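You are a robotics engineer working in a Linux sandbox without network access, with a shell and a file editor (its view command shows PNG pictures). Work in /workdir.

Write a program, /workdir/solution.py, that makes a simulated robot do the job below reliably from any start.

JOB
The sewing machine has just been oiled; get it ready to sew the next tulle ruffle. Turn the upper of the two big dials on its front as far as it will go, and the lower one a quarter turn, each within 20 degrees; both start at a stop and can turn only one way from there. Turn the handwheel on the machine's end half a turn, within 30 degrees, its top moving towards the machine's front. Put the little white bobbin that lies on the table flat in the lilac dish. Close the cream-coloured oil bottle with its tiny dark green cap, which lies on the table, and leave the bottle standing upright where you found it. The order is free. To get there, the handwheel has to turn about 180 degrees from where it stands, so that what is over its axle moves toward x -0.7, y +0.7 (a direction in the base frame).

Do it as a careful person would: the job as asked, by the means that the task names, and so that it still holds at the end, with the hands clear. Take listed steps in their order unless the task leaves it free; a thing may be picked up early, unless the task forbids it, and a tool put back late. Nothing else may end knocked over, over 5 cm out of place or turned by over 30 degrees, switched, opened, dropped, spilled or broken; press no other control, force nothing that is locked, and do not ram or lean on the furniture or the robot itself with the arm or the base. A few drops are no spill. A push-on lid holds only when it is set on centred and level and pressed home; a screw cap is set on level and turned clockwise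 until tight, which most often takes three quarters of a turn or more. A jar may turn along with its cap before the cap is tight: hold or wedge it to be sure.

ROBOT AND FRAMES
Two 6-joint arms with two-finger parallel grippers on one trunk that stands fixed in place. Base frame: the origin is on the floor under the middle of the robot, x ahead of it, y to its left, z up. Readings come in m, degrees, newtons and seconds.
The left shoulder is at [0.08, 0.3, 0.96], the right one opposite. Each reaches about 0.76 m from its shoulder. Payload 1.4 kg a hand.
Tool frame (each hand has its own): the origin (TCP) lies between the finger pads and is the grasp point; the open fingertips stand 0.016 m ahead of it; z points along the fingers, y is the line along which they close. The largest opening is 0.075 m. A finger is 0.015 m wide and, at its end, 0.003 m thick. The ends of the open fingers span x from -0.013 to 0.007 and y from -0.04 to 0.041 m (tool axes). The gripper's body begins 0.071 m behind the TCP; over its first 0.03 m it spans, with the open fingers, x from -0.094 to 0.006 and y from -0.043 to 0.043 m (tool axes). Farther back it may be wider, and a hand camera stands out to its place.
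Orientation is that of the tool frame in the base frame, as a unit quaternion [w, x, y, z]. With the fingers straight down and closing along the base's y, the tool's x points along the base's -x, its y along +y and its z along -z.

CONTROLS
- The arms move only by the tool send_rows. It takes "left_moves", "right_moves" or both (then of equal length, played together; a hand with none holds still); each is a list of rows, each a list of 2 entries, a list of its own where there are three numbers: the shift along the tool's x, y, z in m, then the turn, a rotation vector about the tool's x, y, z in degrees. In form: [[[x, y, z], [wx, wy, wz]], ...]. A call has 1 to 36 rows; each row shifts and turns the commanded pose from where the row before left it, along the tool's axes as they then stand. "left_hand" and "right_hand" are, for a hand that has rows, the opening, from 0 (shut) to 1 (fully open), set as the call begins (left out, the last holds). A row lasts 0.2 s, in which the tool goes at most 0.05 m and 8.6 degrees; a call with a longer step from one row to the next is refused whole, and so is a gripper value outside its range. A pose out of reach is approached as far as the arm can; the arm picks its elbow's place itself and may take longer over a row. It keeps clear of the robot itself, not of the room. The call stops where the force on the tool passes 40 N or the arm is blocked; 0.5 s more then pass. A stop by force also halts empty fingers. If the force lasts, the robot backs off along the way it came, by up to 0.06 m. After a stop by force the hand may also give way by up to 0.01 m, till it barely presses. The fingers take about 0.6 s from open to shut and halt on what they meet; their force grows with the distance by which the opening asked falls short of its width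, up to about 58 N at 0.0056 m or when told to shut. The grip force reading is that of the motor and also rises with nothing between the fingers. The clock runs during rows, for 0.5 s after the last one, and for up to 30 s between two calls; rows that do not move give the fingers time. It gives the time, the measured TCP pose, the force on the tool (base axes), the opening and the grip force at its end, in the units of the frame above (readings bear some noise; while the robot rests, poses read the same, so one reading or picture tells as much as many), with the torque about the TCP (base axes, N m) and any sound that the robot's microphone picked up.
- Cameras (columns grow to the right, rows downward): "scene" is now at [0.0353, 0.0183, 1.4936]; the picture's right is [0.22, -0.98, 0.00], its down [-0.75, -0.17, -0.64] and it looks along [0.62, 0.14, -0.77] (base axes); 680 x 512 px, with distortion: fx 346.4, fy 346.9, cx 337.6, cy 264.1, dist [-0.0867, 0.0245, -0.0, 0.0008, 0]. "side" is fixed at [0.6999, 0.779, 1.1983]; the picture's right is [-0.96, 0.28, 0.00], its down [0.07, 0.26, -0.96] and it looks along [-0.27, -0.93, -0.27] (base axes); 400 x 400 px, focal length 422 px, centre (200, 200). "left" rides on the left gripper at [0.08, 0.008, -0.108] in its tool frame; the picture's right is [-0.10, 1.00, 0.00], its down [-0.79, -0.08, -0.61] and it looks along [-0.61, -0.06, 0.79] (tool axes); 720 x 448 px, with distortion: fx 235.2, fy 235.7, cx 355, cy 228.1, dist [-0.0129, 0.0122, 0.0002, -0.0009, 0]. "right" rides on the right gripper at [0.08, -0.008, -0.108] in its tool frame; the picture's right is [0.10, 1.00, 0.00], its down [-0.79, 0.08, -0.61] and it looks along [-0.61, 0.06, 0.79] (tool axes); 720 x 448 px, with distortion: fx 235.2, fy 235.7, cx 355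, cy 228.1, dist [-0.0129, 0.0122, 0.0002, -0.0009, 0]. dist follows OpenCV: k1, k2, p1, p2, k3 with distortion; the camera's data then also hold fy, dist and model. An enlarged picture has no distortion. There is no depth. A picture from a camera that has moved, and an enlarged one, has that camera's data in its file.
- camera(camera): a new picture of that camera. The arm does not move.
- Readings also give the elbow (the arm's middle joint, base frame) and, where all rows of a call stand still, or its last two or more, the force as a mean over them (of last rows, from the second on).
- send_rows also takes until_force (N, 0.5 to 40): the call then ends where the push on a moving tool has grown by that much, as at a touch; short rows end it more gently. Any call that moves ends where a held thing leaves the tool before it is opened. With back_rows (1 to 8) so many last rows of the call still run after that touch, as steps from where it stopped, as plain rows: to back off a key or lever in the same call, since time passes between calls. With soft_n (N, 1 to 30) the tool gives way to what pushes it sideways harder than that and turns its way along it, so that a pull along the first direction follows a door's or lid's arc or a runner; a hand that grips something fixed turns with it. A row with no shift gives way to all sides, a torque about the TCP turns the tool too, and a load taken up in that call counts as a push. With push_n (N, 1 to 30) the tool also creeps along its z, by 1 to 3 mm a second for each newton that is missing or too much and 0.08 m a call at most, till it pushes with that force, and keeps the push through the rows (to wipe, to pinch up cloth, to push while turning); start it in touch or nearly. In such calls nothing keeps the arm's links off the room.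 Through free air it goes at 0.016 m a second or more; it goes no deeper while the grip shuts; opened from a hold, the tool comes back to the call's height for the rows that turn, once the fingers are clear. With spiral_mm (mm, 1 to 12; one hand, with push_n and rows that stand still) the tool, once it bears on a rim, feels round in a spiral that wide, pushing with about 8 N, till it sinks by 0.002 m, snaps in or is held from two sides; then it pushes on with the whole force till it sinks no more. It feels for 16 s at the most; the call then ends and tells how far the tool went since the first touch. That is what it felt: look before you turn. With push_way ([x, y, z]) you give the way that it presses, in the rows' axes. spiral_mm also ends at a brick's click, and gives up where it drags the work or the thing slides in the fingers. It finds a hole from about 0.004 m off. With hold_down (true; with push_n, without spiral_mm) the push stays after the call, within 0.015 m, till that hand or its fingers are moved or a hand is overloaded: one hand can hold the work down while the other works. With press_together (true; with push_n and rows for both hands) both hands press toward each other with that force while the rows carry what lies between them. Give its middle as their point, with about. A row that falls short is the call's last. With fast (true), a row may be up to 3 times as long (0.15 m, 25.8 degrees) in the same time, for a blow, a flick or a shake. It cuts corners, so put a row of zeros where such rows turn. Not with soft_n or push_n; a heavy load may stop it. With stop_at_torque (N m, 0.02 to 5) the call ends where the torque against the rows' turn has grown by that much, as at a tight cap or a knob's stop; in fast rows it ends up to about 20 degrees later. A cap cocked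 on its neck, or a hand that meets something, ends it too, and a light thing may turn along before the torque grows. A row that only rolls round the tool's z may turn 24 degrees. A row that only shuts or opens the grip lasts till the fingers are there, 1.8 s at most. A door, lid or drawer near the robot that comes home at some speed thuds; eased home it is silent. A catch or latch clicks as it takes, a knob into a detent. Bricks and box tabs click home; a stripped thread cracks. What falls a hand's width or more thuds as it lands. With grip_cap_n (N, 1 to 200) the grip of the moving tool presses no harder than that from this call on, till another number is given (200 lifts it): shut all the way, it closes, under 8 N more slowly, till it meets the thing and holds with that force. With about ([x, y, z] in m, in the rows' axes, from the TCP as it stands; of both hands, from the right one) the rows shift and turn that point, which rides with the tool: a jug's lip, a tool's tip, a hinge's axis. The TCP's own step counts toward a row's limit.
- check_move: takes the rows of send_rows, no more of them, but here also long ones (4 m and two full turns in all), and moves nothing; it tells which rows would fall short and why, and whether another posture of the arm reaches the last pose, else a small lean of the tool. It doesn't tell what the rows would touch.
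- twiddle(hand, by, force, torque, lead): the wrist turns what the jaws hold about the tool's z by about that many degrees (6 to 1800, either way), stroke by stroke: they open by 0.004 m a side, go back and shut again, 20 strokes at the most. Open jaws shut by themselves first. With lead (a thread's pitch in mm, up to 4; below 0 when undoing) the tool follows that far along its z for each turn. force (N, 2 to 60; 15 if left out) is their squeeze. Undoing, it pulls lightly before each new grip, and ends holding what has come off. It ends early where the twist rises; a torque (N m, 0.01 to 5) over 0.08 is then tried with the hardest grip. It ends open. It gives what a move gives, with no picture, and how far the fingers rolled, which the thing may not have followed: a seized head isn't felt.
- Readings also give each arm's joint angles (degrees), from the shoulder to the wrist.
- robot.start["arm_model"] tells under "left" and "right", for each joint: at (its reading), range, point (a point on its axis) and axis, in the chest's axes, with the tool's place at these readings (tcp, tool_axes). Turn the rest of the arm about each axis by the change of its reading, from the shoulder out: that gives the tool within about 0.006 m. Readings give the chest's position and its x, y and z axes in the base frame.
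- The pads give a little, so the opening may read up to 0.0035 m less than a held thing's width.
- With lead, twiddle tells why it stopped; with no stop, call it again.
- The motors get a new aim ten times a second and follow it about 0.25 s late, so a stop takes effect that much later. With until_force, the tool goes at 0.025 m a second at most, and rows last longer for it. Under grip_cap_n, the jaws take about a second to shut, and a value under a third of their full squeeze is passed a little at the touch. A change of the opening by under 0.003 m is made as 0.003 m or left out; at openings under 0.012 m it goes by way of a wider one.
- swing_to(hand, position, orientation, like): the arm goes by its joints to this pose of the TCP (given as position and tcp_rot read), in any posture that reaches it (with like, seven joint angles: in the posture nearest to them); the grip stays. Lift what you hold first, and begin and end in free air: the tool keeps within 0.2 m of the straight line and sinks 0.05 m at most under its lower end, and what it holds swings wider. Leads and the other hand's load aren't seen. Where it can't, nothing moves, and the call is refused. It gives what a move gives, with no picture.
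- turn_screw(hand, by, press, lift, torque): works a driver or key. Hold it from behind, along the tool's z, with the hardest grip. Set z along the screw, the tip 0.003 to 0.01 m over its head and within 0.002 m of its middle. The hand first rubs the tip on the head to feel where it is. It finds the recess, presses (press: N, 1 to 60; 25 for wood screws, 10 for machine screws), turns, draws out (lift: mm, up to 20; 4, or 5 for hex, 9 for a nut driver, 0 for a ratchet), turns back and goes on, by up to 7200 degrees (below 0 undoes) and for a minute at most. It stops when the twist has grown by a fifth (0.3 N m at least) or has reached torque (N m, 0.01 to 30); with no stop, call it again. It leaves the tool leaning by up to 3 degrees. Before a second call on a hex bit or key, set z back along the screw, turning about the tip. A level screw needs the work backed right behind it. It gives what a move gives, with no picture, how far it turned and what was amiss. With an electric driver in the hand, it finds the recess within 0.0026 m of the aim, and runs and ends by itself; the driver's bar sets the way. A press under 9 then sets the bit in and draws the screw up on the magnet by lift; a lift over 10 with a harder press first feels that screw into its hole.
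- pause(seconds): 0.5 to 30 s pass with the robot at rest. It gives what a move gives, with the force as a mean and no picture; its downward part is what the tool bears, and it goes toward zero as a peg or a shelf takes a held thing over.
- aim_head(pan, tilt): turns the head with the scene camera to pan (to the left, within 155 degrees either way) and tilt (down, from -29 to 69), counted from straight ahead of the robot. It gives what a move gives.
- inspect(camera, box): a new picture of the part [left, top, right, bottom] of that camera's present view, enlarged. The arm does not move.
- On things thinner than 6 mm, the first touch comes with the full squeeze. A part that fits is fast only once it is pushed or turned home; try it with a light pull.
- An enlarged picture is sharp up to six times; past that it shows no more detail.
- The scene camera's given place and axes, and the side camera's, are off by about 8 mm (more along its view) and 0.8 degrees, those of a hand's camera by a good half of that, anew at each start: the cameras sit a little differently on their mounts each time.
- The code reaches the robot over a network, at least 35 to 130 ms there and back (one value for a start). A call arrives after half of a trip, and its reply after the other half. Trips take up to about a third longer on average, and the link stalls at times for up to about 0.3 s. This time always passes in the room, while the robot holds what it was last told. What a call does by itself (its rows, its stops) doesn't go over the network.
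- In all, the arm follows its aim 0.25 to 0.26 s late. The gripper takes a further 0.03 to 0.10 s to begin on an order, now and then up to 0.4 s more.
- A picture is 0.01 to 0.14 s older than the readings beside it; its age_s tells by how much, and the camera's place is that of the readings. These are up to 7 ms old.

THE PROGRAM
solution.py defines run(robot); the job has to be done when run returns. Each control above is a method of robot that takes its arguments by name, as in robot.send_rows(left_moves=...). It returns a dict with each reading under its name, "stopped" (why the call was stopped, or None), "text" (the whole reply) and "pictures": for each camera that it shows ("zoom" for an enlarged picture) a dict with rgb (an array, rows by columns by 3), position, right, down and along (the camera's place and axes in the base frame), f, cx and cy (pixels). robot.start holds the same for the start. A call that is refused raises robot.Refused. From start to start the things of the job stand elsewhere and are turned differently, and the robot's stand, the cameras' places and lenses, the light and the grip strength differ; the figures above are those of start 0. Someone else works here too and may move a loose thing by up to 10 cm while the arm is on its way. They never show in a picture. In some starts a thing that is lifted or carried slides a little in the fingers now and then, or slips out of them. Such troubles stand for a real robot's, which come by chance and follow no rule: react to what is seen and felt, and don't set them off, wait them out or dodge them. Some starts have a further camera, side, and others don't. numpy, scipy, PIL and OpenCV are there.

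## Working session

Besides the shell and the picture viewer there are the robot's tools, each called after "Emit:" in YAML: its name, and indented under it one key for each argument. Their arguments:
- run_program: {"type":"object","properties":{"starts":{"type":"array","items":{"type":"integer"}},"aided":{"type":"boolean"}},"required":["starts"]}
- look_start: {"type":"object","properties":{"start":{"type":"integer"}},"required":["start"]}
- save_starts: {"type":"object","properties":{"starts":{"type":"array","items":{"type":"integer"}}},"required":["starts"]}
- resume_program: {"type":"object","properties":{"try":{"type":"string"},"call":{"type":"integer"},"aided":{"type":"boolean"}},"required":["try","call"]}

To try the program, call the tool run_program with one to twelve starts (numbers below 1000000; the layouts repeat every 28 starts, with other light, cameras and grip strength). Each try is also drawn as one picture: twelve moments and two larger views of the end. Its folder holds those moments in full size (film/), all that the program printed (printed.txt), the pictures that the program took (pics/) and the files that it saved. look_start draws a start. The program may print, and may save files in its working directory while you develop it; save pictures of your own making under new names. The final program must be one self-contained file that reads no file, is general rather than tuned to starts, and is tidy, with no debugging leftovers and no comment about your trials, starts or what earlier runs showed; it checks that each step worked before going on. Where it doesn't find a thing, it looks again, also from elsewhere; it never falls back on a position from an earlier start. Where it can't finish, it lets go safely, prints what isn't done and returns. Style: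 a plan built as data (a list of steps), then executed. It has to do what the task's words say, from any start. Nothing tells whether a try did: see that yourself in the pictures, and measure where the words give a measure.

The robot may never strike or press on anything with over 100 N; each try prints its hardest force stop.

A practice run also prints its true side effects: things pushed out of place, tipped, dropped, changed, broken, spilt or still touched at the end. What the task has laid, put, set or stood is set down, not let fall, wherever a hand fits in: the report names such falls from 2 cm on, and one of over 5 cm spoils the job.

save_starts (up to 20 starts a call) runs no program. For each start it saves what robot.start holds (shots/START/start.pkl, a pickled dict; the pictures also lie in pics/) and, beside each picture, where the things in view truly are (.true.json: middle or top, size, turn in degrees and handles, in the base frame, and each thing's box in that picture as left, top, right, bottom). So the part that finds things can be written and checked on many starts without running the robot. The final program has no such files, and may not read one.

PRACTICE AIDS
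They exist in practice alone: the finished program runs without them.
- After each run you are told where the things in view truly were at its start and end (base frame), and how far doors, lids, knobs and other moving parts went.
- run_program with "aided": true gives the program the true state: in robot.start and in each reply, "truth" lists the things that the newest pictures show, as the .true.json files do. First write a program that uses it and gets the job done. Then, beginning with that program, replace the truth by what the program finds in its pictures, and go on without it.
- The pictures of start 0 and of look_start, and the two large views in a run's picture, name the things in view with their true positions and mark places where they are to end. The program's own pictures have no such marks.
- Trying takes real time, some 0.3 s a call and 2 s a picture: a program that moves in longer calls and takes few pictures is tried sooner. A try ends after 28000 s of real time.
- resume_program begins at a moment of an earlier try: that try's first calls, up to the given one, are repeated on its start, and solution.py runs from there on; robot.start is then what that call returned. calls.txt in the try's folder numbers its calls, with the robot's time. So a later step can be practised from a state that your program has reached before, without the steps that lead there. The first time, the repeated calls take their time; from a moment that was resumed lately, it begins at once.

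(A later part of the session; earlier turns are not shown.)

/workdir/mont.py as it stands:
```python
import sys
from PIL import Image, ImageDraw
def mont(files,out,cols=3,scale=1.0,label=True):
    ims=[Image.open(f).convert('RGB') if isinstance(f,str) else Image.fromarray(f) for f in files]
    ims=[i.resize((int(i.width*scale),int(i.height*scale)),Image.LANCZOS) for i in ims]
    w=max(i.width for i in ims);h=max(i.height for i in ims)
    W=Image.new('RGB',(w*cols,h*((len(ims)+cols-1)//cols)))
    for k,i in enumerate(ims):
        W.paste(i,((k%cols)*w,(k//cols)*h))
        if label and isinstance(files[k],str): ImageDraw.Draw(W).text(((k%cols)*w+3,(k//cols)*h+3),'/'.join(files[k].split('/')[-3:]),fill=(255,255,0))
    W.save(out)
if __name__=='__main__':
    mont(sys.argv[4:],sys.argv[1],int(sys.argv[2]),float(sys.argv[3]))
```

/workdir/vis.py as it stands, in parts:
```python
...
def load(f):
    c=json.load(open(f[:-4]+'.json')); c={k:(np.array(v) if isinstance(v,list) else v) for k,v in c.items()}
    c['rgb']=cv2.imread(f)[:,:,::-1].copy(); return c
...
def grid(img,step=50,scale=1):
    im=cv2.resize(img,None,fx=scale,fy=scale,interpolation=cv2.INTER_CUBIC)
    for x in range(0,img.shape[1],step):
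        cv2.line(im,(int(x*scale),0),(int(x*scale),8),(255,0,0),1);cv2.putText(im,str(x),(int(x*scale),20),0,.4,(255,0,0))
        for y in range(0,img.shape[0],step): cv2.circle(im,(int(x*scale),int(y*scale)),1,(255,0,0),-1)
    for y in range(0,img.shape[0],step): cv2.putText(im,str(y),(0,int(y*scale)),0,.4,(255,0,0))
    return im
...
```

```bash
cd /workdir; cat $(ls -d runs/*|tail -1)/printed.txt | tr -s ' '
```

```text
arr cmd [-0.1 -0.1 0. ] meas [-3.7 -1.7 -0.9] dq [ 0. -0.3 0.3 0.7 -0.3 0.1] q [ 35.2 15.5 100.8 23.3 99.8 11.5] F [-5.6, -6.0, -2.2]
zero cmd [-0.1 -0.1 0. ] meas [-2.8 -1.4 -0.2] dq [ 0. -0.4 0.3 0.5 -0.2 0.1] q [ 35.2 15.5 100.8 23.1 99.9 11.5] F [-2.0, -2.5, -0.1]
zero cmd [-0.1 -0.1 0. ] meas [-2.8 -1.3 -0.2] dq [ 0. -0.4 0.3 0.5 -0.2 0.1] q [ 35.2 15.5 100.8 23.1 99.9 11.5] F [-1.6, -2.3, -0.3]
zero cmd [-0.1 -0.1 0. ] meas [-2.8 -1.3 -0.2] dq [ 0. -0.4 0.3 0.5 -0.2 0.1] q [ 35.2 15.5 100.8 23.1 99.9 11.5] F [-1.0, -0.8, -0.5]
zero cmd [-0.1 -0.1 0. ] meas [-2.8 -1.3 -0.2] dq [ 0. -0.4 0.3 0.5 -0.2 0.1] q [ 35.2 15.5 100.8 23.1 99.9 11.5] F [-2.0, -2.0, 0.2]
pause cmd [-0.1 -0.1 0. ] meas [-2.8 -1.1 -0.1] dq [ 0. -0.4 0.3 0.5 -0.2 0.1] q [ 35.2 15.5 100.8 23.1 99.9 11.5] F [-1.7, -2.2, 0.0]
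pause cmd [-0.1 -0.1 0. ] meas [-2.8 -1. -0.1] dq [ 0. -0.4 0.3 0.5 -0.2 0.1] q [ 35.2 15.5 100.8 23.1 99.9 11.5] F [-1.5, -2.0, -0.1]
z cmd [-0.1 -0.1 1. ] meas [-2.1 -0.9 1. ] dq [ 0. -0.3 0.3 0.2 -0.2 0.1] q [ 35.2 15.5 100.6 23.1 99.9 11.5] F [-0.4, -1.0, -0.1]
z cmd [-0.1 -0.1 2. ] meas [-2. -0.8 1.3] dq [ 0. -0.3 0.3 0.1 -0.2 0.1] q [ 35.2 15.5 100.5 23.2 99.9 11.5] F [-2.5, -1.7, -1.4]
z cmd [-0.1 -0.1 3. ] meas [-1.6 -0.4 1.9] dq [ 0. -0.2 0.4 -0.1 -0.2 0.1] q [ 35.2 15.5 100.4 23.2 99.9 11.5] F [-2.3, -3.1, -0.9]
z cmd [-0.1 -0.1 4. ] meas [-0.5 0.4 4.7] dq [ 0. -0.2 0.1 -0.1 -0.2 0.1] q [35.2 15.5 99.9 23.4 99.9 11.5] F [-2.4, -1.6, -1.6]
z cmd [-0.1 -0.1 5. ] meas [-0.3 0.2 5.1] dq [ 0. -0.1 0.2 -0.2 -0.2 0.1] q [35.2 15.5 99.8 23.5 99.9 11.5] F [-3.5, -2.5, -1.8]
z cmd [-0.1 -0.1 6. ] meas [-0.2 0.1 6.1] dq [ 0. -0.1 0.1 -0.2 -0.2 0.1] q [35.2 15.5 99.6 23.8 99.9 11.5] F [-2.8, -3.0, -1.6]
z cmd [-0.1 -0.1 7. ] meas [-0.9 -0.1 5.9] dq [ 0. -0. 0.3 -0.2 -0.2 0.1] q [35.2 15.5 99.6 24. 99.9 11.5] F [-0.5, -1.6, -1.8]
z cmd [-0.1 -0.1 8. ] meas [-0.8 -0.1 6.2] dq [ 0. 0. 0.3 -0.2 -0.2 0.1] q [35.2 15.5 99.4 24.2 99.9 11.5] F [-2.6, -2.1, -1.6]
z cmd [-0.1 -0.1 9. ] meas [-0.4 0.2 7.5] dq [ 0. 0. 0.2 -0.1 -0.2 0.1] q [35.2 15.5 99.1 24.5 99.9 11.5] F [-1.9, -2.3, -2.0]
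z cmd [-0.1 -0.1 10. ] meas [-0.5 -0.2 7.5] dq [ 0. 0.1 0.4 -0.2 -0.2 0.1] q [35.2 15.5 99.1 24.6 99.9 11.5] F [-2.2, -2.0, -2.4]
z cmd [-0.1 -0.1 9. ] meas [-0.6 0.1 7.4] dq [ 0. 0. 0.2 -0. -0.2 0.1] q [35.2 15.5 99.1 24.6 99.9 11.5] F [-1.4, -2.6, -1.5]
z cmd [-0.1 -0.1 8. ] meas [-0.4 -0.3 7.4] dq [ 0. 0. 0. 0.2 -0.2 0.1] q [35.2 15.5 99.1 24.6 99.9 11.5] F [-1.5, -1.4, -0.6]
z cmd [-0.1 -0.1 7. ] meas [-0.4 0. 7.3] dq [ 0. -0. -0.2 0.4 -0.2 0.1] q [35.2 15.5 99.1 24.6 99.9 11.5] F [-3.5, -2.8, 0.1]
z cmd [-0.1 -0.1 6. ] meas [ 0. -0.2 7.6] dq [ 0. -0.1 -0.3 0.5 -0.2 0.1] q [35.2 15.5 99.1 24.5 99.9 11.5] F [0.7, 0.6, 1.0]
z cmd [-0.1 -0.1 5. ] meas [-0.1 -0.1 7.8] dq [ 0. -0.1 -0.5 0.7 -0.2 0.1] q [35.2 15.5 99.1 24.4 99.9 11.5] F [2.3, 2.3, 1.2]
z cmd [-0.1 -0.1 4. ] meas [-0.2 0.3 7.3] dq [ 0. -0.2 -0.6 0.7 -0.2 0.1] q [35.2 15.5 99.2 24.2 99.9 11.5] F [0.4, 0.6, 2.4]
z cmd [-0.1 -0.1 3. ] meas [0.1 0.8 7.2] dq [ 0. -0.1 -0.7 0.7 -0.2 0.1] q [35.2 15.6 99.3 24. 99.9 11.5] F [0.9, -0.2, 3.3]
z cmd [-0.1 -0.1 2. ] meas [0.2 0.9 7.2] dq [ 0. -0.2 -0.8 0.8 -0.2 0.1] q [35.2 15.6 99.3 23.9 99.9 11.5] F [-0.2, 0.7, 2.0]
z cmd [-0.1 -0.1 1. ] meas [0.3 1. 6.2] dq [ 0. -0.2 -0.7 0.6 -0.2 0.1] q [35.2 15.6 99.6 23.5 99.9 11.5] F [0.7, 1.1, 1.7]
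z cmd [-0.1 -0.1 0. ] meas [0.6 0.2 4.8] dq [-0.1 -0.2 -0.6 0.6 -0.2 0.1] q [35.1 15.6 99.9 23.3 99.9 11.5] F [-0.1, 0.7, 2.2]
z cmd [-0.1 -0.1 -1. ] meas [0.7 0.7 4.6] dq [ 0. -0.3 -0.7 0.6 -0.2 0.1] q [ 35.2 15.6 100. 23. 99.9 11.5] F [3.3, 1.7, 2.8]
z cmd [-0.1 -0.1 -2. ] meas [0.8 0.4 3.5] dq [ 0. -0.3 -0.6 0.6 -0.2 0.1] q [ 35.2 15.6 100.2 22.8 99.9 11.5] F [3.1, 2.3, 2.7]
z cmd [-0.1 -0.1 -3. ] meas [0.4 1.1 2.1] dq [ 0. -0.3 -0.6 0.6 -0.2 0.1] q [ 35.2 15.7 100.4 22.6 99.9 11.5] F [-0.9, 0.0, 1.4]
z cmd [-0.1 -0.1 -4. ] meas [-0.2 0.1 0.4] dq [ 0. -0.3 -0.4 0.5 -0.2 0.1] q [ 35.2 15.7 100.8 22.3 99.9 11.5] F [1.4, 1.0, 3.0]
z cmd [-0.1 -0.1 -5. ] meas [-0.1 0.8 0.1] dq [ 0. -0.4 -0.5 0.5 -0.2 0.1] q [ 35.2 15.7 100.8 22.1 99.9 11.5] F [-0.6, 0.2, 2.4]
z cmd [-0.1 -0.1 -6. ] meas [-0.1 -0.1 -1.4] dq [-0.1 -0.4 -0.3 0.4 -0.2 0.1] q [ 35.1 15.7 101.2 21.7 99.9 11.5] F [2.1, 2.2, 2.4]
z cmd [-0.1 -0.1 -7. ] meas [-0.2 -0.1 -1.6] dq [ 0. -0.5 -0.4 0.6 -0.2 0.1] q [ 35.2 15.7 101.3 21.7 99.9 11.5] F [2.0, 1.3, 2.2]
z cmd [-0.1 -0.1 -8. ] meas [-0.3 0.3 -2.6] dq [ 0. -0.5 -0.4 0.6 -0.2 0.1] q [ 35.2 15.8 101.4 21.5 99.9 11.5] F [3.0, 2.2, 1.8]
z cmd [-0.1 -0.1 -9. ] meas [-0.3 0.6 -3.4] dq [ 0. -0.4 -0.5 0.7 -0.2 0.1] q [ 35.2 15.9 101.5 21.4 99.9 11.5] F [-0.6, 0.3, 2.1]
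z cmd [ -0.1 -0.1 -10. ] meas [-0.4 0.3 -5.2] dq [ 0. -0.6 -0.3 0.5 -0.2 0.1] q [ 35.2 15.8 101.9 21. 99.9 11.5] F [-0.9, -0.2, 1.2]
z cmd [-0.1 -0.1 -9. ] meas [-0.5 0.3 -5.2] dq [ 0. -0.5 -0.1 0.3 -0.2 0.1] q [ 35.2 15.8 101.9 21. 99.9 11.5] F [0.1, -1.1, 1.3]
z cmd [-0.1 -0.1 -8. ] meas [-0.5 0.5 -5.2] dq [ 0. -0.4 -0. 0.1 -0.2 0.1] q [ 35.2 15.9 101.8 21. 99.9 11.5] F [-1.9, -0.1, 0.9]
z cmd [-0.1 -0.1 -7. ] meas [-0.7 0.5 -5.1] dq [ 0. -0.3 0.1 -0. -0.1 0.1] q [ 35.2 15.9 101.8 21.1 100. 11.5] F [-1.7, -1.7, -0.6]
z cmd [-0.1 -0.1 -6. ] meas [-1.2 0.3 -5.5] dq [ 0.1 -0.3 0.3 -0.1 -0.1 0.1] q [ 35.3 15.8 101.8 21.2 100. 11.5] F [-2.0, -1.6, -0.9]
z cmd [-0.1 -0.1 -5. ] meas [-1. -0.2 -5.2] dq [ 0. -0.2 0.4 -0.2 -0.2 0.1] q [ 35.2 15.9 101.7 21.3 99.9 11.5] F [-4.1, -3.2, -2.1]
z cmd [-0.1 -0.1 -4. ] meas [-0.8 -0.6 -4.2] dq [ 0. -0.2 0.3 -0.2 -0.2 0.1] q [ 35.2 15.8 101.5 21.6 99.9 11.5] F [-2.6, -2.2, -1.9]
z cmd [-0.1 -0.1 -3. ] meas [-0.8 -0.5 -3.9] dq [ 0. -0.1 0.4 -0.3 -0.2 0.1] q [ 35.2 15.9 101.4 21.7 99.9 11.5] F [-3.2, -2.5, -0.9]
z cmd [-0.1 -0.1 -2. ] meas [-0.9 -0.5 -3.8] dq [ 0. -0. 0.6 -0.4 -0.2 0.1] q [ 35.2 15.9 101.4 21.8 99.9 11.5] F [-2.3, -1.2, -1.6]
z cmd [-0.1 -0.1 -1. ] meas [-1.3 0.1 -2.5] dq [ 0.1 0. 0.3 -0.2 -0.1 0.1] q [ 35.3 15.9 101. 22.2 100. 11.5] F [-3.2, -2.6, -0.9]
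z cmd [-0.1 -0.1 0. ] meas [-1. -0.4 -2.2] dq [ 0. -0. 0.4 -0.2 -0.2 0.1] q [ 35.2 15.8 100.9 22.4 99.9 11.5] F [-2.2, -1.7, -1.3]
y cmd [-0.1 0.9 0. ] meas [-0.8 1.1 -0.5] dq [-0. -0.1 0.3 -0.1 -0.2 -0. ] q [ 35.3 15.9 100.6 22.6 100. 11.5] F [-4.8, -4.1, -1.3]
y cmd [-0.1 1.9 0. ] meas [-0.8 1.1 -0.5] dq [-0.1 -0.2 0.4 -0.2 -0.3 -0.1] q [ 35.3 15.9 100.6 22.6 100. 11.5] F [-2.5, -2.3, -1.3]
y cmd [-0.1 2.9 0. ] meas [-0.8 1.6 -0.1] dq [-0.2 -0.3 0.5 -0.2 -0.3 -0.2] q [ 35.4 15.9 100.5 22.6 100. 11.5] F [-3.6, -2.8, -1.6]
y cmd [-0.1 3.9 0. ] meas [-0.6 1.7 0.7] dq [-0.3 -0.5 0.5 -0.2 -0.4 -0.3] q [ 35.4 15.9 100.3 22.7 100. 11.5] F [-4.4, -5.2, -1.7]
y cmd [-0.1 4.9 0. ] meas [0.5 3.3 1.1] dq [-0.3 -0.3 0.2 -0.1 -0.4 -0.4] q [ 35.5 16.2 99.9 22.8 100.1 11.5] F [-2.1, -2.6, -1.0]
y cmd [-0.1 5.9 0. ] meas [0.3 3.9 1. ] dq [-0.3 -0.4 0.3 -0.1 -0.4 -0.4] q [ 35.6 16.2 99.8 22.9 100.2 11.6] F [-5.8, -6.5, -2.6]
y cmd [-0.1 6.9 0. ] meas [0.1 5.2 1.5] dq [-0.2 -0.3 0.2 -0. -0.4 -0.4] q [ 35.8 16.4 99.5 23. 100.3 11.7] F [1.0, -1.1, -1.9]
y cmd [-0.1 7.9 0. ] meas [0.4 6.4 1.6] dq [-0.3 -0.4 0.1 -0.1 -0.3 -0.3] q [ 35.9 16.5 99.3 23. 100.4 11.8] F [-3.1, -3.4, -1.2]
y cmd [-0.1 8.9 0. ] meas [0.4 6.4 1.7] dq [-0.4 -0.5 0.3 -0.2 -0.4 -0.4] q [ 35.9 16.5 99.3 23. 100.4 11.8] F [-3.0, -2.2, -1.3]
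y cmd [-0.1 9.9 0. ] meas [-0.1 8.3 1.6] dq [-0.3 -0.4 0.2 -0. -0.4 -0.4] q [ 36.1 16.7 99. 23.2 100.5 11.9] F [-1.0, -1.9, -1.2]
y cmd [-0.1 8.9 0. ] meas [-0.1 8.2 1.6] dq [-0.2 -0.3 0. 0. -0.3 -0.3] q [ 36.1 16.7 99. 23.2 100.5 11.9] F [-2.4, -1.8, -1.5]
y cmd [-0.1 7.9 0. ] meas [0.1 8. 1.6] dq [-0.1 -0.2 -0.2 0.1 -0.2 -0.2] q [ 36.1 16.7 99. 23.2 100.5 11.9] F [-0.8, -1.3, -0.1]
y cmd [-0.1 6.9 0. ] meas [0.7 7. 1.7] dq [-0. -0. -0.2 0.1 -0.2 -0.2] q [ 36. 16.7 99.1 23.2 100.5 11.9] F [-0.6, -0.4, 0.2]
y cmd [-0.1 5.9 0. ] meas [0.9 6.6 1.6] dq [-0. 0.1 -0.4 0.2 -0.2 -0.1] q [ 35.9 16.7 99.1 23.2 100.4 11.9] F [-1.8, -1.7, -0.4]
y cmd [-0.1 4.9 0. ] meas [0.9 6.6 1.6] dq [ 0.1 0.2 -0.6 0.3 -0.1 0. ] q [ 35.9 16.7 99.1 23.2 100.4 11.9] F [1.3, 0.8, 0.9]
y cmd [-0.1 3.9 0. ] meas [1.3 5.8 1.5] dq [ 0.1 0.3 -0.7 0.3 -0. 0.1] q [ 35.8 16.7 99.1 23.2 100.4 11.9] F [1.5, 1.7, 0.6]
y cmd [-0.1 2.9 0. ] meas [0.8 5.4 0.6] dq [ 0.2 0.5 -0.7 0.4 0.1 0.2] q [ 35.8 16.7 99.3 23.2 100.4 11.9] F [0.9, 3.2, 3.3]
y cmd [-0.1 1.9 0. ] meas [ 0.4 3.9 -0.6] dq [ 0.3 0.6 -0.7 0.4 0.1 0.2] q [ 35.7 16.7 99.5 23.2 100.4 11.8] F [1.7, 2.4, 1.4]
y cmd [-0.1 0.9 0. ] meas [-0.4 2.7 -3. ] dq [ 0.2 0.7 -0.4 0.4 0.1 0.2] q [ 35.5 16.7 99.9 23.1 100.3 11.7] F [3.7, 3.6, 0.1]
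y cmd [-0.1 -0.1 0. ] meas [-0.3 2.4 -3.1] dq [ 0.3 0.8 -0.6 0.4 0.2 0.3] q [ 35.5 16.7 99.9 23.1 100.3 11.7] F [2.7, 3.2, 1.3]
y cmd [-0.1 -1.1 0. ] meas [-0.1 0.7 -3.7] dq [ 0.2 0.9 -0.6 0.4 0.2 0.3] q [ 35.3 16.6 100.1 23. 100.2 11.6] F [2.1, 2.1, 1.4]
y cmd [-0.1 -2.1 0. ] meas [ 0.2 0.3 -3.7] dq [ 0.2 1. -0.7 0.5 0.2 0.3] q [ 35.2 16.6 100.1 23. 100.2 11.5] F [4.0, 4.4, -1.3]
y cmd [-0.1 -3.1 0. ] meas [ 0.1 0.3 -4. ] dq [ 0.4 1.1 -0.9 0.5 0.3 0.4] q [ 35.2 16.6 100.1 23. 100.2 11.5] F [2.8, 2.5, 0.0]
y cmd [-0.1 -4.1 0. ] meas [-1. -2.3 -4.4] dq [ 0.3 0.8 -0.4 0.5 0.2 0.3] q [ 35. 16.2 100.7 22.9 100. 11.3] F [3.6, 4.3, 0.7]
y cmd [-0.1 -5.1 0. ] meas [-1.2 -2.7 -4.4] dq [ 0.4 1. -0.6 0.5 0.3 0.4] q [ 35. 16.2 100.7 22.9 100. 11.3] F [3.4, 3.6, 2.2]
y cmd [-0.1 -6.1 0. ] meas [-1. -4.1 -4.5] dq [ 0.3 0.9 -0.5 0.6 0.3 0.3] q [ 34.8 16. 101. 22.9 99.9 11.2] F [2.0, 2.7, 1.0]
y cmd [-0.1 -7.1 0. ] meas [-0.7 -4.6 -4.6] dq [ 0.4 1. -0.6 0.6 0.2 0.3] q [ 34.7 16. 101. 22.9 99.8 11.1] F [2.6, 3.5, 0.4]
y cmd [-0.1 -8.1 0. ] meas [-1.2 -5.2 -4.5] dq [ 0.5 0.9 -0.6 0.6 0.3 0.4] q [ 34.7 15.8 101.2 22.8 99.8 11.1] F [3.0, 3.1, 1.0]
y cmd [-0.1 -9.1 0. ] meas [-1.1 -7.1 -4.8] dq [ 0.4 1. -0.5 0.5 0.3 0.3] q [ 34.5 15.7 101.4 22.7 99.7 10.9] F [0.0, 1.1, -0.3]
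y cmd [ -0.1 -10.1 0. ] meas [-1.4 -7.6 -4.8] dq [ 0.4 1. -0.5 0.5 0.4 0.4] q [ 34.4 15.6 101.6 22.6 99.7 10.9] F [-0.6, 1.5, -0.2]
y cmd [-0.1 -9.1 0. ] meas [-1.3 -7.9 -4.8] dq [ 0.3 0.9 -0.3 0.4 0.3 0.3] q [ 34.4 15.6 101.6 22.6 99.7 10.9] F [1.1, 1.8, -0.2]
y cmd [-0.1 -8.1 0. ] meas [-1.6 -7.2 -4.9] dq [ 0.3 0.7 -0.2 0.4 0.2 0.2] q [ 34.5 15.6 101.6 22.6 99.7 10.9] F [1.0, 2.1, -0.3]
y cmd [-0.1 -7.1 0. ] meas [-1.5 -7.4 -4.8] dq [ 0.1 0.6 -0. 0.3 0.2 0.1] q [ 34.4 15.6 101.6 22.6 99.7 10.9] F [1.0, 1.5, 0.4]
y cmd [-0.1 -6.1 0. ] meas [-1.9 -6.8 -5. ] dq [0. 0.5 0.1 0.3 0.1 0. ] q [ 34.5 15.6 101.6 22.6 99.7 10.9] F [0.1, -0.1, -1.4]
y cmd [-0.1 -5.1 0. ] meas [-2.1 -6.3 -5. ] dq [ 0. 0.4 0.3 0.2 -0. -0. ] q [ 34.6 15.6 101.6 22.6 99.7 10.9] F [-1.3, -1.7, 0.2]
y cmd [-0.1 -4.1 0. ] meas [-2. -6.2 -4.7] dq [-0.1 0.3 0.4 0.2 -0.1 -0.1] q [ 34.6 15.6 101.6 22.6 99.7 10.9] F [-0.5, -0.5, -2.1]
y cmd [-0.1 -3.1 0. ] meas [-1.5 -5.3 -3.3] dq [-0.1 0.1 0.4 0.1 -0.2 -0.1] q [ 34.7 15.6 101.4 22.6 99.7 11. ] F [-1.3, -1.0, -1.4]
y cmd [-0.1 -2.1 0. ] meas [-1.5 -4.8 -3. ] dq [-0.3 0. 0.5 0.1 -0.2 -0.2] q [ 34.7 15.6 101.3 22.6 99.7 11. ] F [-2.2, -2.4, -1.0]
y cmd [-0.1 -1.1 0. ] meas [-1. -3.7 -1.9] dq [-0.3 -0.1 0.4 0. -0.3 -0.3] q [ 34.8 15.6 101.1 22.6 99.7 11. ] F [-2.2, -2.4, -2.2]
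y cmd [-0.1 -0.1 0. ] meas [-0.7 -2.3 -0.5] dq [-0.2 -0.2 0.4 -0. -0.3 -0.3] q [ 35. 15.6 100.9 22.6 99.8 11.1] F [0.4, -0.5, 0.0]
rep cmd [0. 0. 0.] meas [1.4 0.1 5.3] dq [-0.1 -0.3 -0.8 0.5 -0.3 -0.2] q [35.1 15.6 99.7 23.2 99.8 11.2] F [0.8, -0.5, 1.4]
rep cmd [0. 0. 0.] meas [ 0.7 -0.1 4.5] dq [-0.1 -0.3 -0.6 0.5 -0.3 -0.2] q [35.1 15.6 99.9 23.2 99.8 11.2] F [3.2, 2.7, 2.9]
rep cmd [0. 0. 0.] meas [ 0.5 -0.2 3.7] dq [-0.1 -0.3 -0.5 0.5 -0.2 -0.2] q [ 35.1 15.6 100. 23.2 99.9 11.2] F [0.7, 0.3, 2.0]
rep cmd [0. 0. 0.] meas [ 1.3 -0.1 4.7] dq [-0.2 -0.3 -0.6 0.4 -0.3 -0.2] q [35. 15.6 99.9 23.1 99.8 11.2] F [-1.3, -0.8, 1.1]
rep cmd [0. 0. 0.] meas [0.5 0.5 4.4] dq [-0.1 -0.3 -0.6 0.5 -0.2 -0.2] q [35.1 15.6 99.9 23.2 99.9 11.2] F [-0.5, -0.7, 0.9]
repx cmd [0. 0. 0.] meas [1.1 0.4 4.8] dq [-0.1 -0.2 -0.7 0.5 -0.2 -0.2] q [35.1 15.7 99.8 23.2 99.9 11.2] F [1.6, 0.5, 2.0]
repx cmd [1. 0. 0.] meas [2.2 0.3 5.8] dq [-0.1 -0.3 -0.7 0.4 -0.2 -0.1] q [35. 15.7 99.6 23.1 99.9 11.2] F [2.3, 2.2, 2.3]
repx cmd [2. 0. 0.] meas [2.5 1. 6.2] dq [ 0.1 -0.4 -0.6 0.6 -0.1 -0.1] q [35.1 15.8 99.4 23.3 99.9 11.2] F [0.1, -0.5, 2.4]
repx cmd [3. 0. 0.] meas [2.9 0.9 6.4] dq [ 0.1 -0.6 -0.5 0.6 -0. -0. ] q [35. 15.8 99.3 23.4 99.9 11.2] F [0.2, 1.1, 1.8]
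repx cmd [4. 0. 0.] meas [3.9 0.9 6.3] dq [ 0. -0.5 -0.6 0.6 0. 0. ] q [34.9 16.1 99. 23.4 99.9 11.2] F [-0.5, -0.5, 1.7]
repy cmd [0. 0. 0.] meas [ 0.1 -0.2 -0.2] dq [-0.1 0.1 -0.3 0.3 -0.2 -0.2] q [ 35.1 16. 100.2 23. 99.9 11.2] F [2.5, 1.1, 2.5]
repy cmd [0. 1. 0.] meas [0.3 0.5 1.1] dq [-0.1 -0. -0.3 0.4 -0.3 -0.2] q [ 35.2 16. 100. 23.1 99.9 11.3] F [0.9, -0.5, 1.5]
repy cmd [0. 2. 0.] meas [0.8 1.3 2.9] dq [-0.1 -0.1 -0.4 0.4 -0.3 -0.3] q [ 35.3 16. 99.7 23.2 100. 11.3] F [2.1, 2.1, 2.4]
repy cmd [0. 3. 0.] meas [1. 2.8 3.7] dq [-0.2 -0.3 -0.4 0.4 -0.3 -0.3] q [ 35.4 16. 99.6 23.2 100. 11.4] F [0.8, 0.9, 1.8]
repy cmd [0. 4. 0.] meas [0.7 3.2 3.2] dq [-0.2 -0.3 -0.2 0.2 -0.3 -0.3] q [ 35.5 16.1 99.6 23.1 100.1 11.5] F [1.2, -0.7, 0.8]
dither cmd [0. 0. 0.] meas [-0.4 -0.2 -4.6] dq [ 0. 0.4 0.2 -0.3 -0.1 -0.1] q [ 35.2 16.3 100.7 22.4 100. 11.3] F [0.3, 0.0, -0.2]
dither cmd [0. 0. 0.] meas [-0.6 -0.2 -4.6] dq [ 0. 0.4 0.2 -0.2 -0.1 -0.1] q [ 35.2 16.3 100.7 22.5 100. 11.3] F [1.0, -0.2, -0.4]
dither cmd [0. 0. 0.] meas [-0.7 -0.7 -5.1] dq [ 0. 0.4 0.3 -0.2 -0.1 -0.1] q [ 35.2 16.3 100.8 22.5 100. 11.3] F [0.9, 1.5, 0.2]
dither cmd [0. 0. 0.] meas [-0.9 0.1 -4.2] dq [ 0.1 0.4 0.2 -0.2 -0.1 -0.1] q [ 35.3 16.3 100.7 22.5 100. 11.3] F [-1.6, -1.5, -0.2]
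```

```bash
cd /workdir; cat > ba.py <<'E'
from vis import *
from mont import mont
d='runs/005_start0/pics/'
ims=[]
for f in ['022','029','021','028','023']:
    c=load(d+f+'_zoom.png'); ims.append(grid(c['rgb'],50,1.3))
c=load('runs/004_start0/pics/026_zoom.png');ims.append(grid(c['rgb'],50,1.3))
mont(ims,'/tmp/m.png',2)
# blob centroids
for f in [d+'022',d+'029',d+'021',d+'028',d+'023','runs/004_start0/pics/026','runs/004_start0/pics/028','runs/003_start0/pics/006','runs/003_start0/pics/001']:
    c=load(f+'_zoom.png');g=c['rgb'][...,0].astype(np.float32)
    cl=cv2.morphologyEx(cv2.GaussianBlur(g,(0,0),.7),cv2.MORPH_CLOSE,np.ones((17,17)))
    D=1-g/np.maximum(cl,1);m=((D>0.3)&(cl>90)).astype(np.uint8)
    n,lab,st,ce=cv2.connectedComponentsWithStats(m)
    print(f,[(tuple(ce[i].round(1).tolist()),int(st[i,4])) for i in range(1,n) if 15<st[i,4]<900][:26])
E
python3 ba.py
```

```text
runs/005_start0/pics/022 [((329.6, 2.1), 25), ((439.8, 11.6), 25), ((294.5, 22.5), 69), ((366.9, 57.5), 521), ((285.2, 119.6), 492), ((300.3, 217.0), 432), ((387.4, 251.7), 328), ((632.7, 247.3), 63), ((385.3, 291.6), 123), ((61.6, 296.2), 29), ((413.7, 306.1), 83), ((429.2, 302.9), 52), ((396.7, 308.0), 99), ((380.8, 309.0), 86), ((365.1, 313.1), 57), ((350.2, 312.8), 86), ((547.4, 339.7), 19)]
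runs/005_start0/pics/029 [((254.0, 2.3), 100), ((444.4, 1.4), 47), ((341.2, 40.2), 361), ((217.6, 37.3), 21), ((327.0, 96.0), 361), ((336.3, 67.8), 31), ((195.7, 97.2), 24), ((190.6, 136.2), 23), ((245.3, 169.6), 460), ((332.8, 169.4), 29), ((93.0, 185.8), 33), ((362.6, 265.7), 137), ((567.7, 249.5), 53), ((1.3, 262.0), 61), ((131.8, 286.4), 20), ((299.7, 298.4), 22), ((333.9, 307.0), 36), ((368.9, 307.0), 34), ((362.9, 330.1), 88), ((396.8, 341.4), 82), ((383.4, 344.9), 57), ((363.8, 347.0), 59), ((373.1, 343.8), 31), ((333.2, 348.0), 91), ((349.8, 346.2), 79), ((423.2, 404.6), 27)]
runs/005_start0/pics/021 [((245.0, 44.6), 482), ((326.1, 39.7), 227), ((45.0, 17.1), 124), ((3.0, 15.3), 55), ((20.3, 16.9), 26), ((27.1, 17.6), 16), ((13.3, 18.2), 18), ((276.8, 44.2), 186), ((3.9, 43.4), 40), ((22.7, 44.4), 30), ((6.5, 51.6), 32), ((22.5, 75.5), 28), ((39.5, 76.1), 27), ((346.3, 109.8), 63), ((36.3, 116.1), 95), ((280.7, 124.4), 38), ((298.2, 138.0), 24), ((350.4, 179.5), 32), ((2.5, 186.3), 54), ((369.8, 186.9), 26), ((351.2, 190.7), 20), ((362.4, 189.2), 19), ((334.1, 191.4), 32), ((343.5, 190.4), 26), ((222.8, 204.4), 27), ((52.2, 207.7), 39)]
runs/005_start0/pics/028 [((14.8, 1.7), 27), ((261.1, 27.1), 554), ((334.9, 32.7), 265), ((2.8, 23.9), 38), ((28.0, 20.8), 24), ((44.2, 19.4), 22), ((80.3, 55.3), 26), ((41.7, 56.6), 110), ((286.4, 83.4), 131), ((632.3, 85.9), 674), ((200.1, 89.8), 40), ((17.5, 86.2), 29), ((2.6, 120.9), 36), ((42.4, 131.0), 83), ((88.2, 132.3), 31), ((150.0, 134.3), 32), ((351.7, 136.3), 44), ((467.1, 132.7), 132), ((83.1, 180.6), 693), ((223.8, 152.2), 87), ((335.8, 160.3), 18), ((56.4, 167.4), 26), ((100.4, 168.5), 70), ((351.7, 172.7), 30), ((371.0, 179.2), 24), ((335.5, 182.5), 27)]
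runs/005_start0/pics/023 [((319.1, 84.8), 535), ((162.7, 16.4), 25), ((158.9, 71.9), 29), ((222.2, 110.7), 760), ((164.8, 127.7), 18), ((359.9, 241.6), 239), ((301.6, 310.9), 18), ((338.0, 319.9), 19), ((368.0, 378.0), 136), ((406.0, 392.2), 125), ((379.7, 396.0), 53), ((391.1, 397.5), 90), ((369.7, 400.3), 91), ((353.7, 399.8), 112), ((335.5, 402.2), 138), ((117.6, 428.4), 27)]
runs/004_start0/pics/026 [((636.1, 2.5), 32), ((61.7, 21.7), 24), ((334.0, 63.4), 287), ((384.5, 60.2), 50), ((2.5, 79.0), 86), ((298.6, 84.9), 76), ((357.1, 117.5), 329), ((20.6, 118.1), 53), ((2.4, 133.9), 32), ((356.2, 142.1), 43), ((296.1, 168.7), 297), ((313.1, 242.4), 246), ((380.2, 265.8), 182), ((381.9, 288.4), 43), ((413.7, 293.7), 26), ((390.1, 298.0), 55), ((402.6, 296.2), 39), ((378.3, 299.0), 48), ((367.2, 302.3), 26), ((356.2, 302.5), 41), ((480.9, 320.3), 240), ((567.0, 319.5), 52), ((198.4, 351.7), 54), ((116.4, 446.8), 38), ((706.9, 446.5), 59)]
runs/004_start0/pics/028 [((380.9, 36.7), 340), ((406.2, 126.8), 20), ((365.5, 129.2), 26), ((404.0, 195.8), 169), ((445.7, 211.3), 159), ((430.2, 217.5), 109), ((417.9, 216.3), 70), ((407.6, 221.2), 108), ((390.4, 221.2), 139), ((371.5, 224.7), 165), ((423.8, 308.8), 383), ((482.1, 302.1), 60), ((514.8, 314.9), 16), ((453.8, 362.4), 362), ((101.4, 363.3), 45), ((453.4, 388.2), 49), ((389.8, 416.0), 335), ((12.2, 427.1), 43), ((2.1, 434.6), 24)]
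runs/003_start0/pics/006 [((346.8, 1.9), 17), ((369.1, 3.1), 19), ((379.3, 3.1), 34), ((234.0, 9.8), 85), ((102.7, 32.0), 17), ((396.9, 43.9), 57), ((207.8, 60.7), 183), ((129.1, 70.2), 40), ((313.0, 131.0), 824), ((156.3, 79.1), 48), ((129.1, 109.6), 159), ((62.9, 105.4), 16), ((320.5, 118.9), 66), ((159.7, 114.5), 45), ((216.9, 126.7), 63), ((250.5, 131.6), 87), ((384.1, 119.9), 16), ((63.8, 125.0), 29), ((365.0, 123.2), 49), ((255.4, 126.2), 20), ((274.6, 129.6), 22), ((135.4, 141.4), 49), ((80.6, 146.8), 16), ((366.4, 152.1), 17), ((352.4, 152.9), 17), ((241.4, 163.9), 17)]
runs/003_start0/pics/001 [((469.2, 2.5), 57), ((23.6, 26.6), 121), ((53.2, 51.7), 409), ((9.5, 36.8), 127), ((358.3, 31.0), 25), ((59.0, 42.6), 24), ((341.4, 70.6), 621), ((364.2, 57.3), 121), ((534.1, 55.7), 162), ((50.7, 87.8), 329), ((211.2, 83.8), 17), ((76.6, 98.3), 207), ((328.5, 87.2), 18), ((218.5, 99.7), 19), ((231.4, 100.9), 16), ((59.0, 110.3), 70), ((36.8, 120.2), 158), ((100.5, 118.0), 22), ((238.3, 196.1), 597), ((50.9, 135.1), 435), ((175.0, 144.7), 43), ((119.2, 154.6), 20), ((409.9, 163.3), 69), ((111.8, 154.2), 23), ((175.2, 185.4), 343), ((2.7, 157.7), 17)]
```

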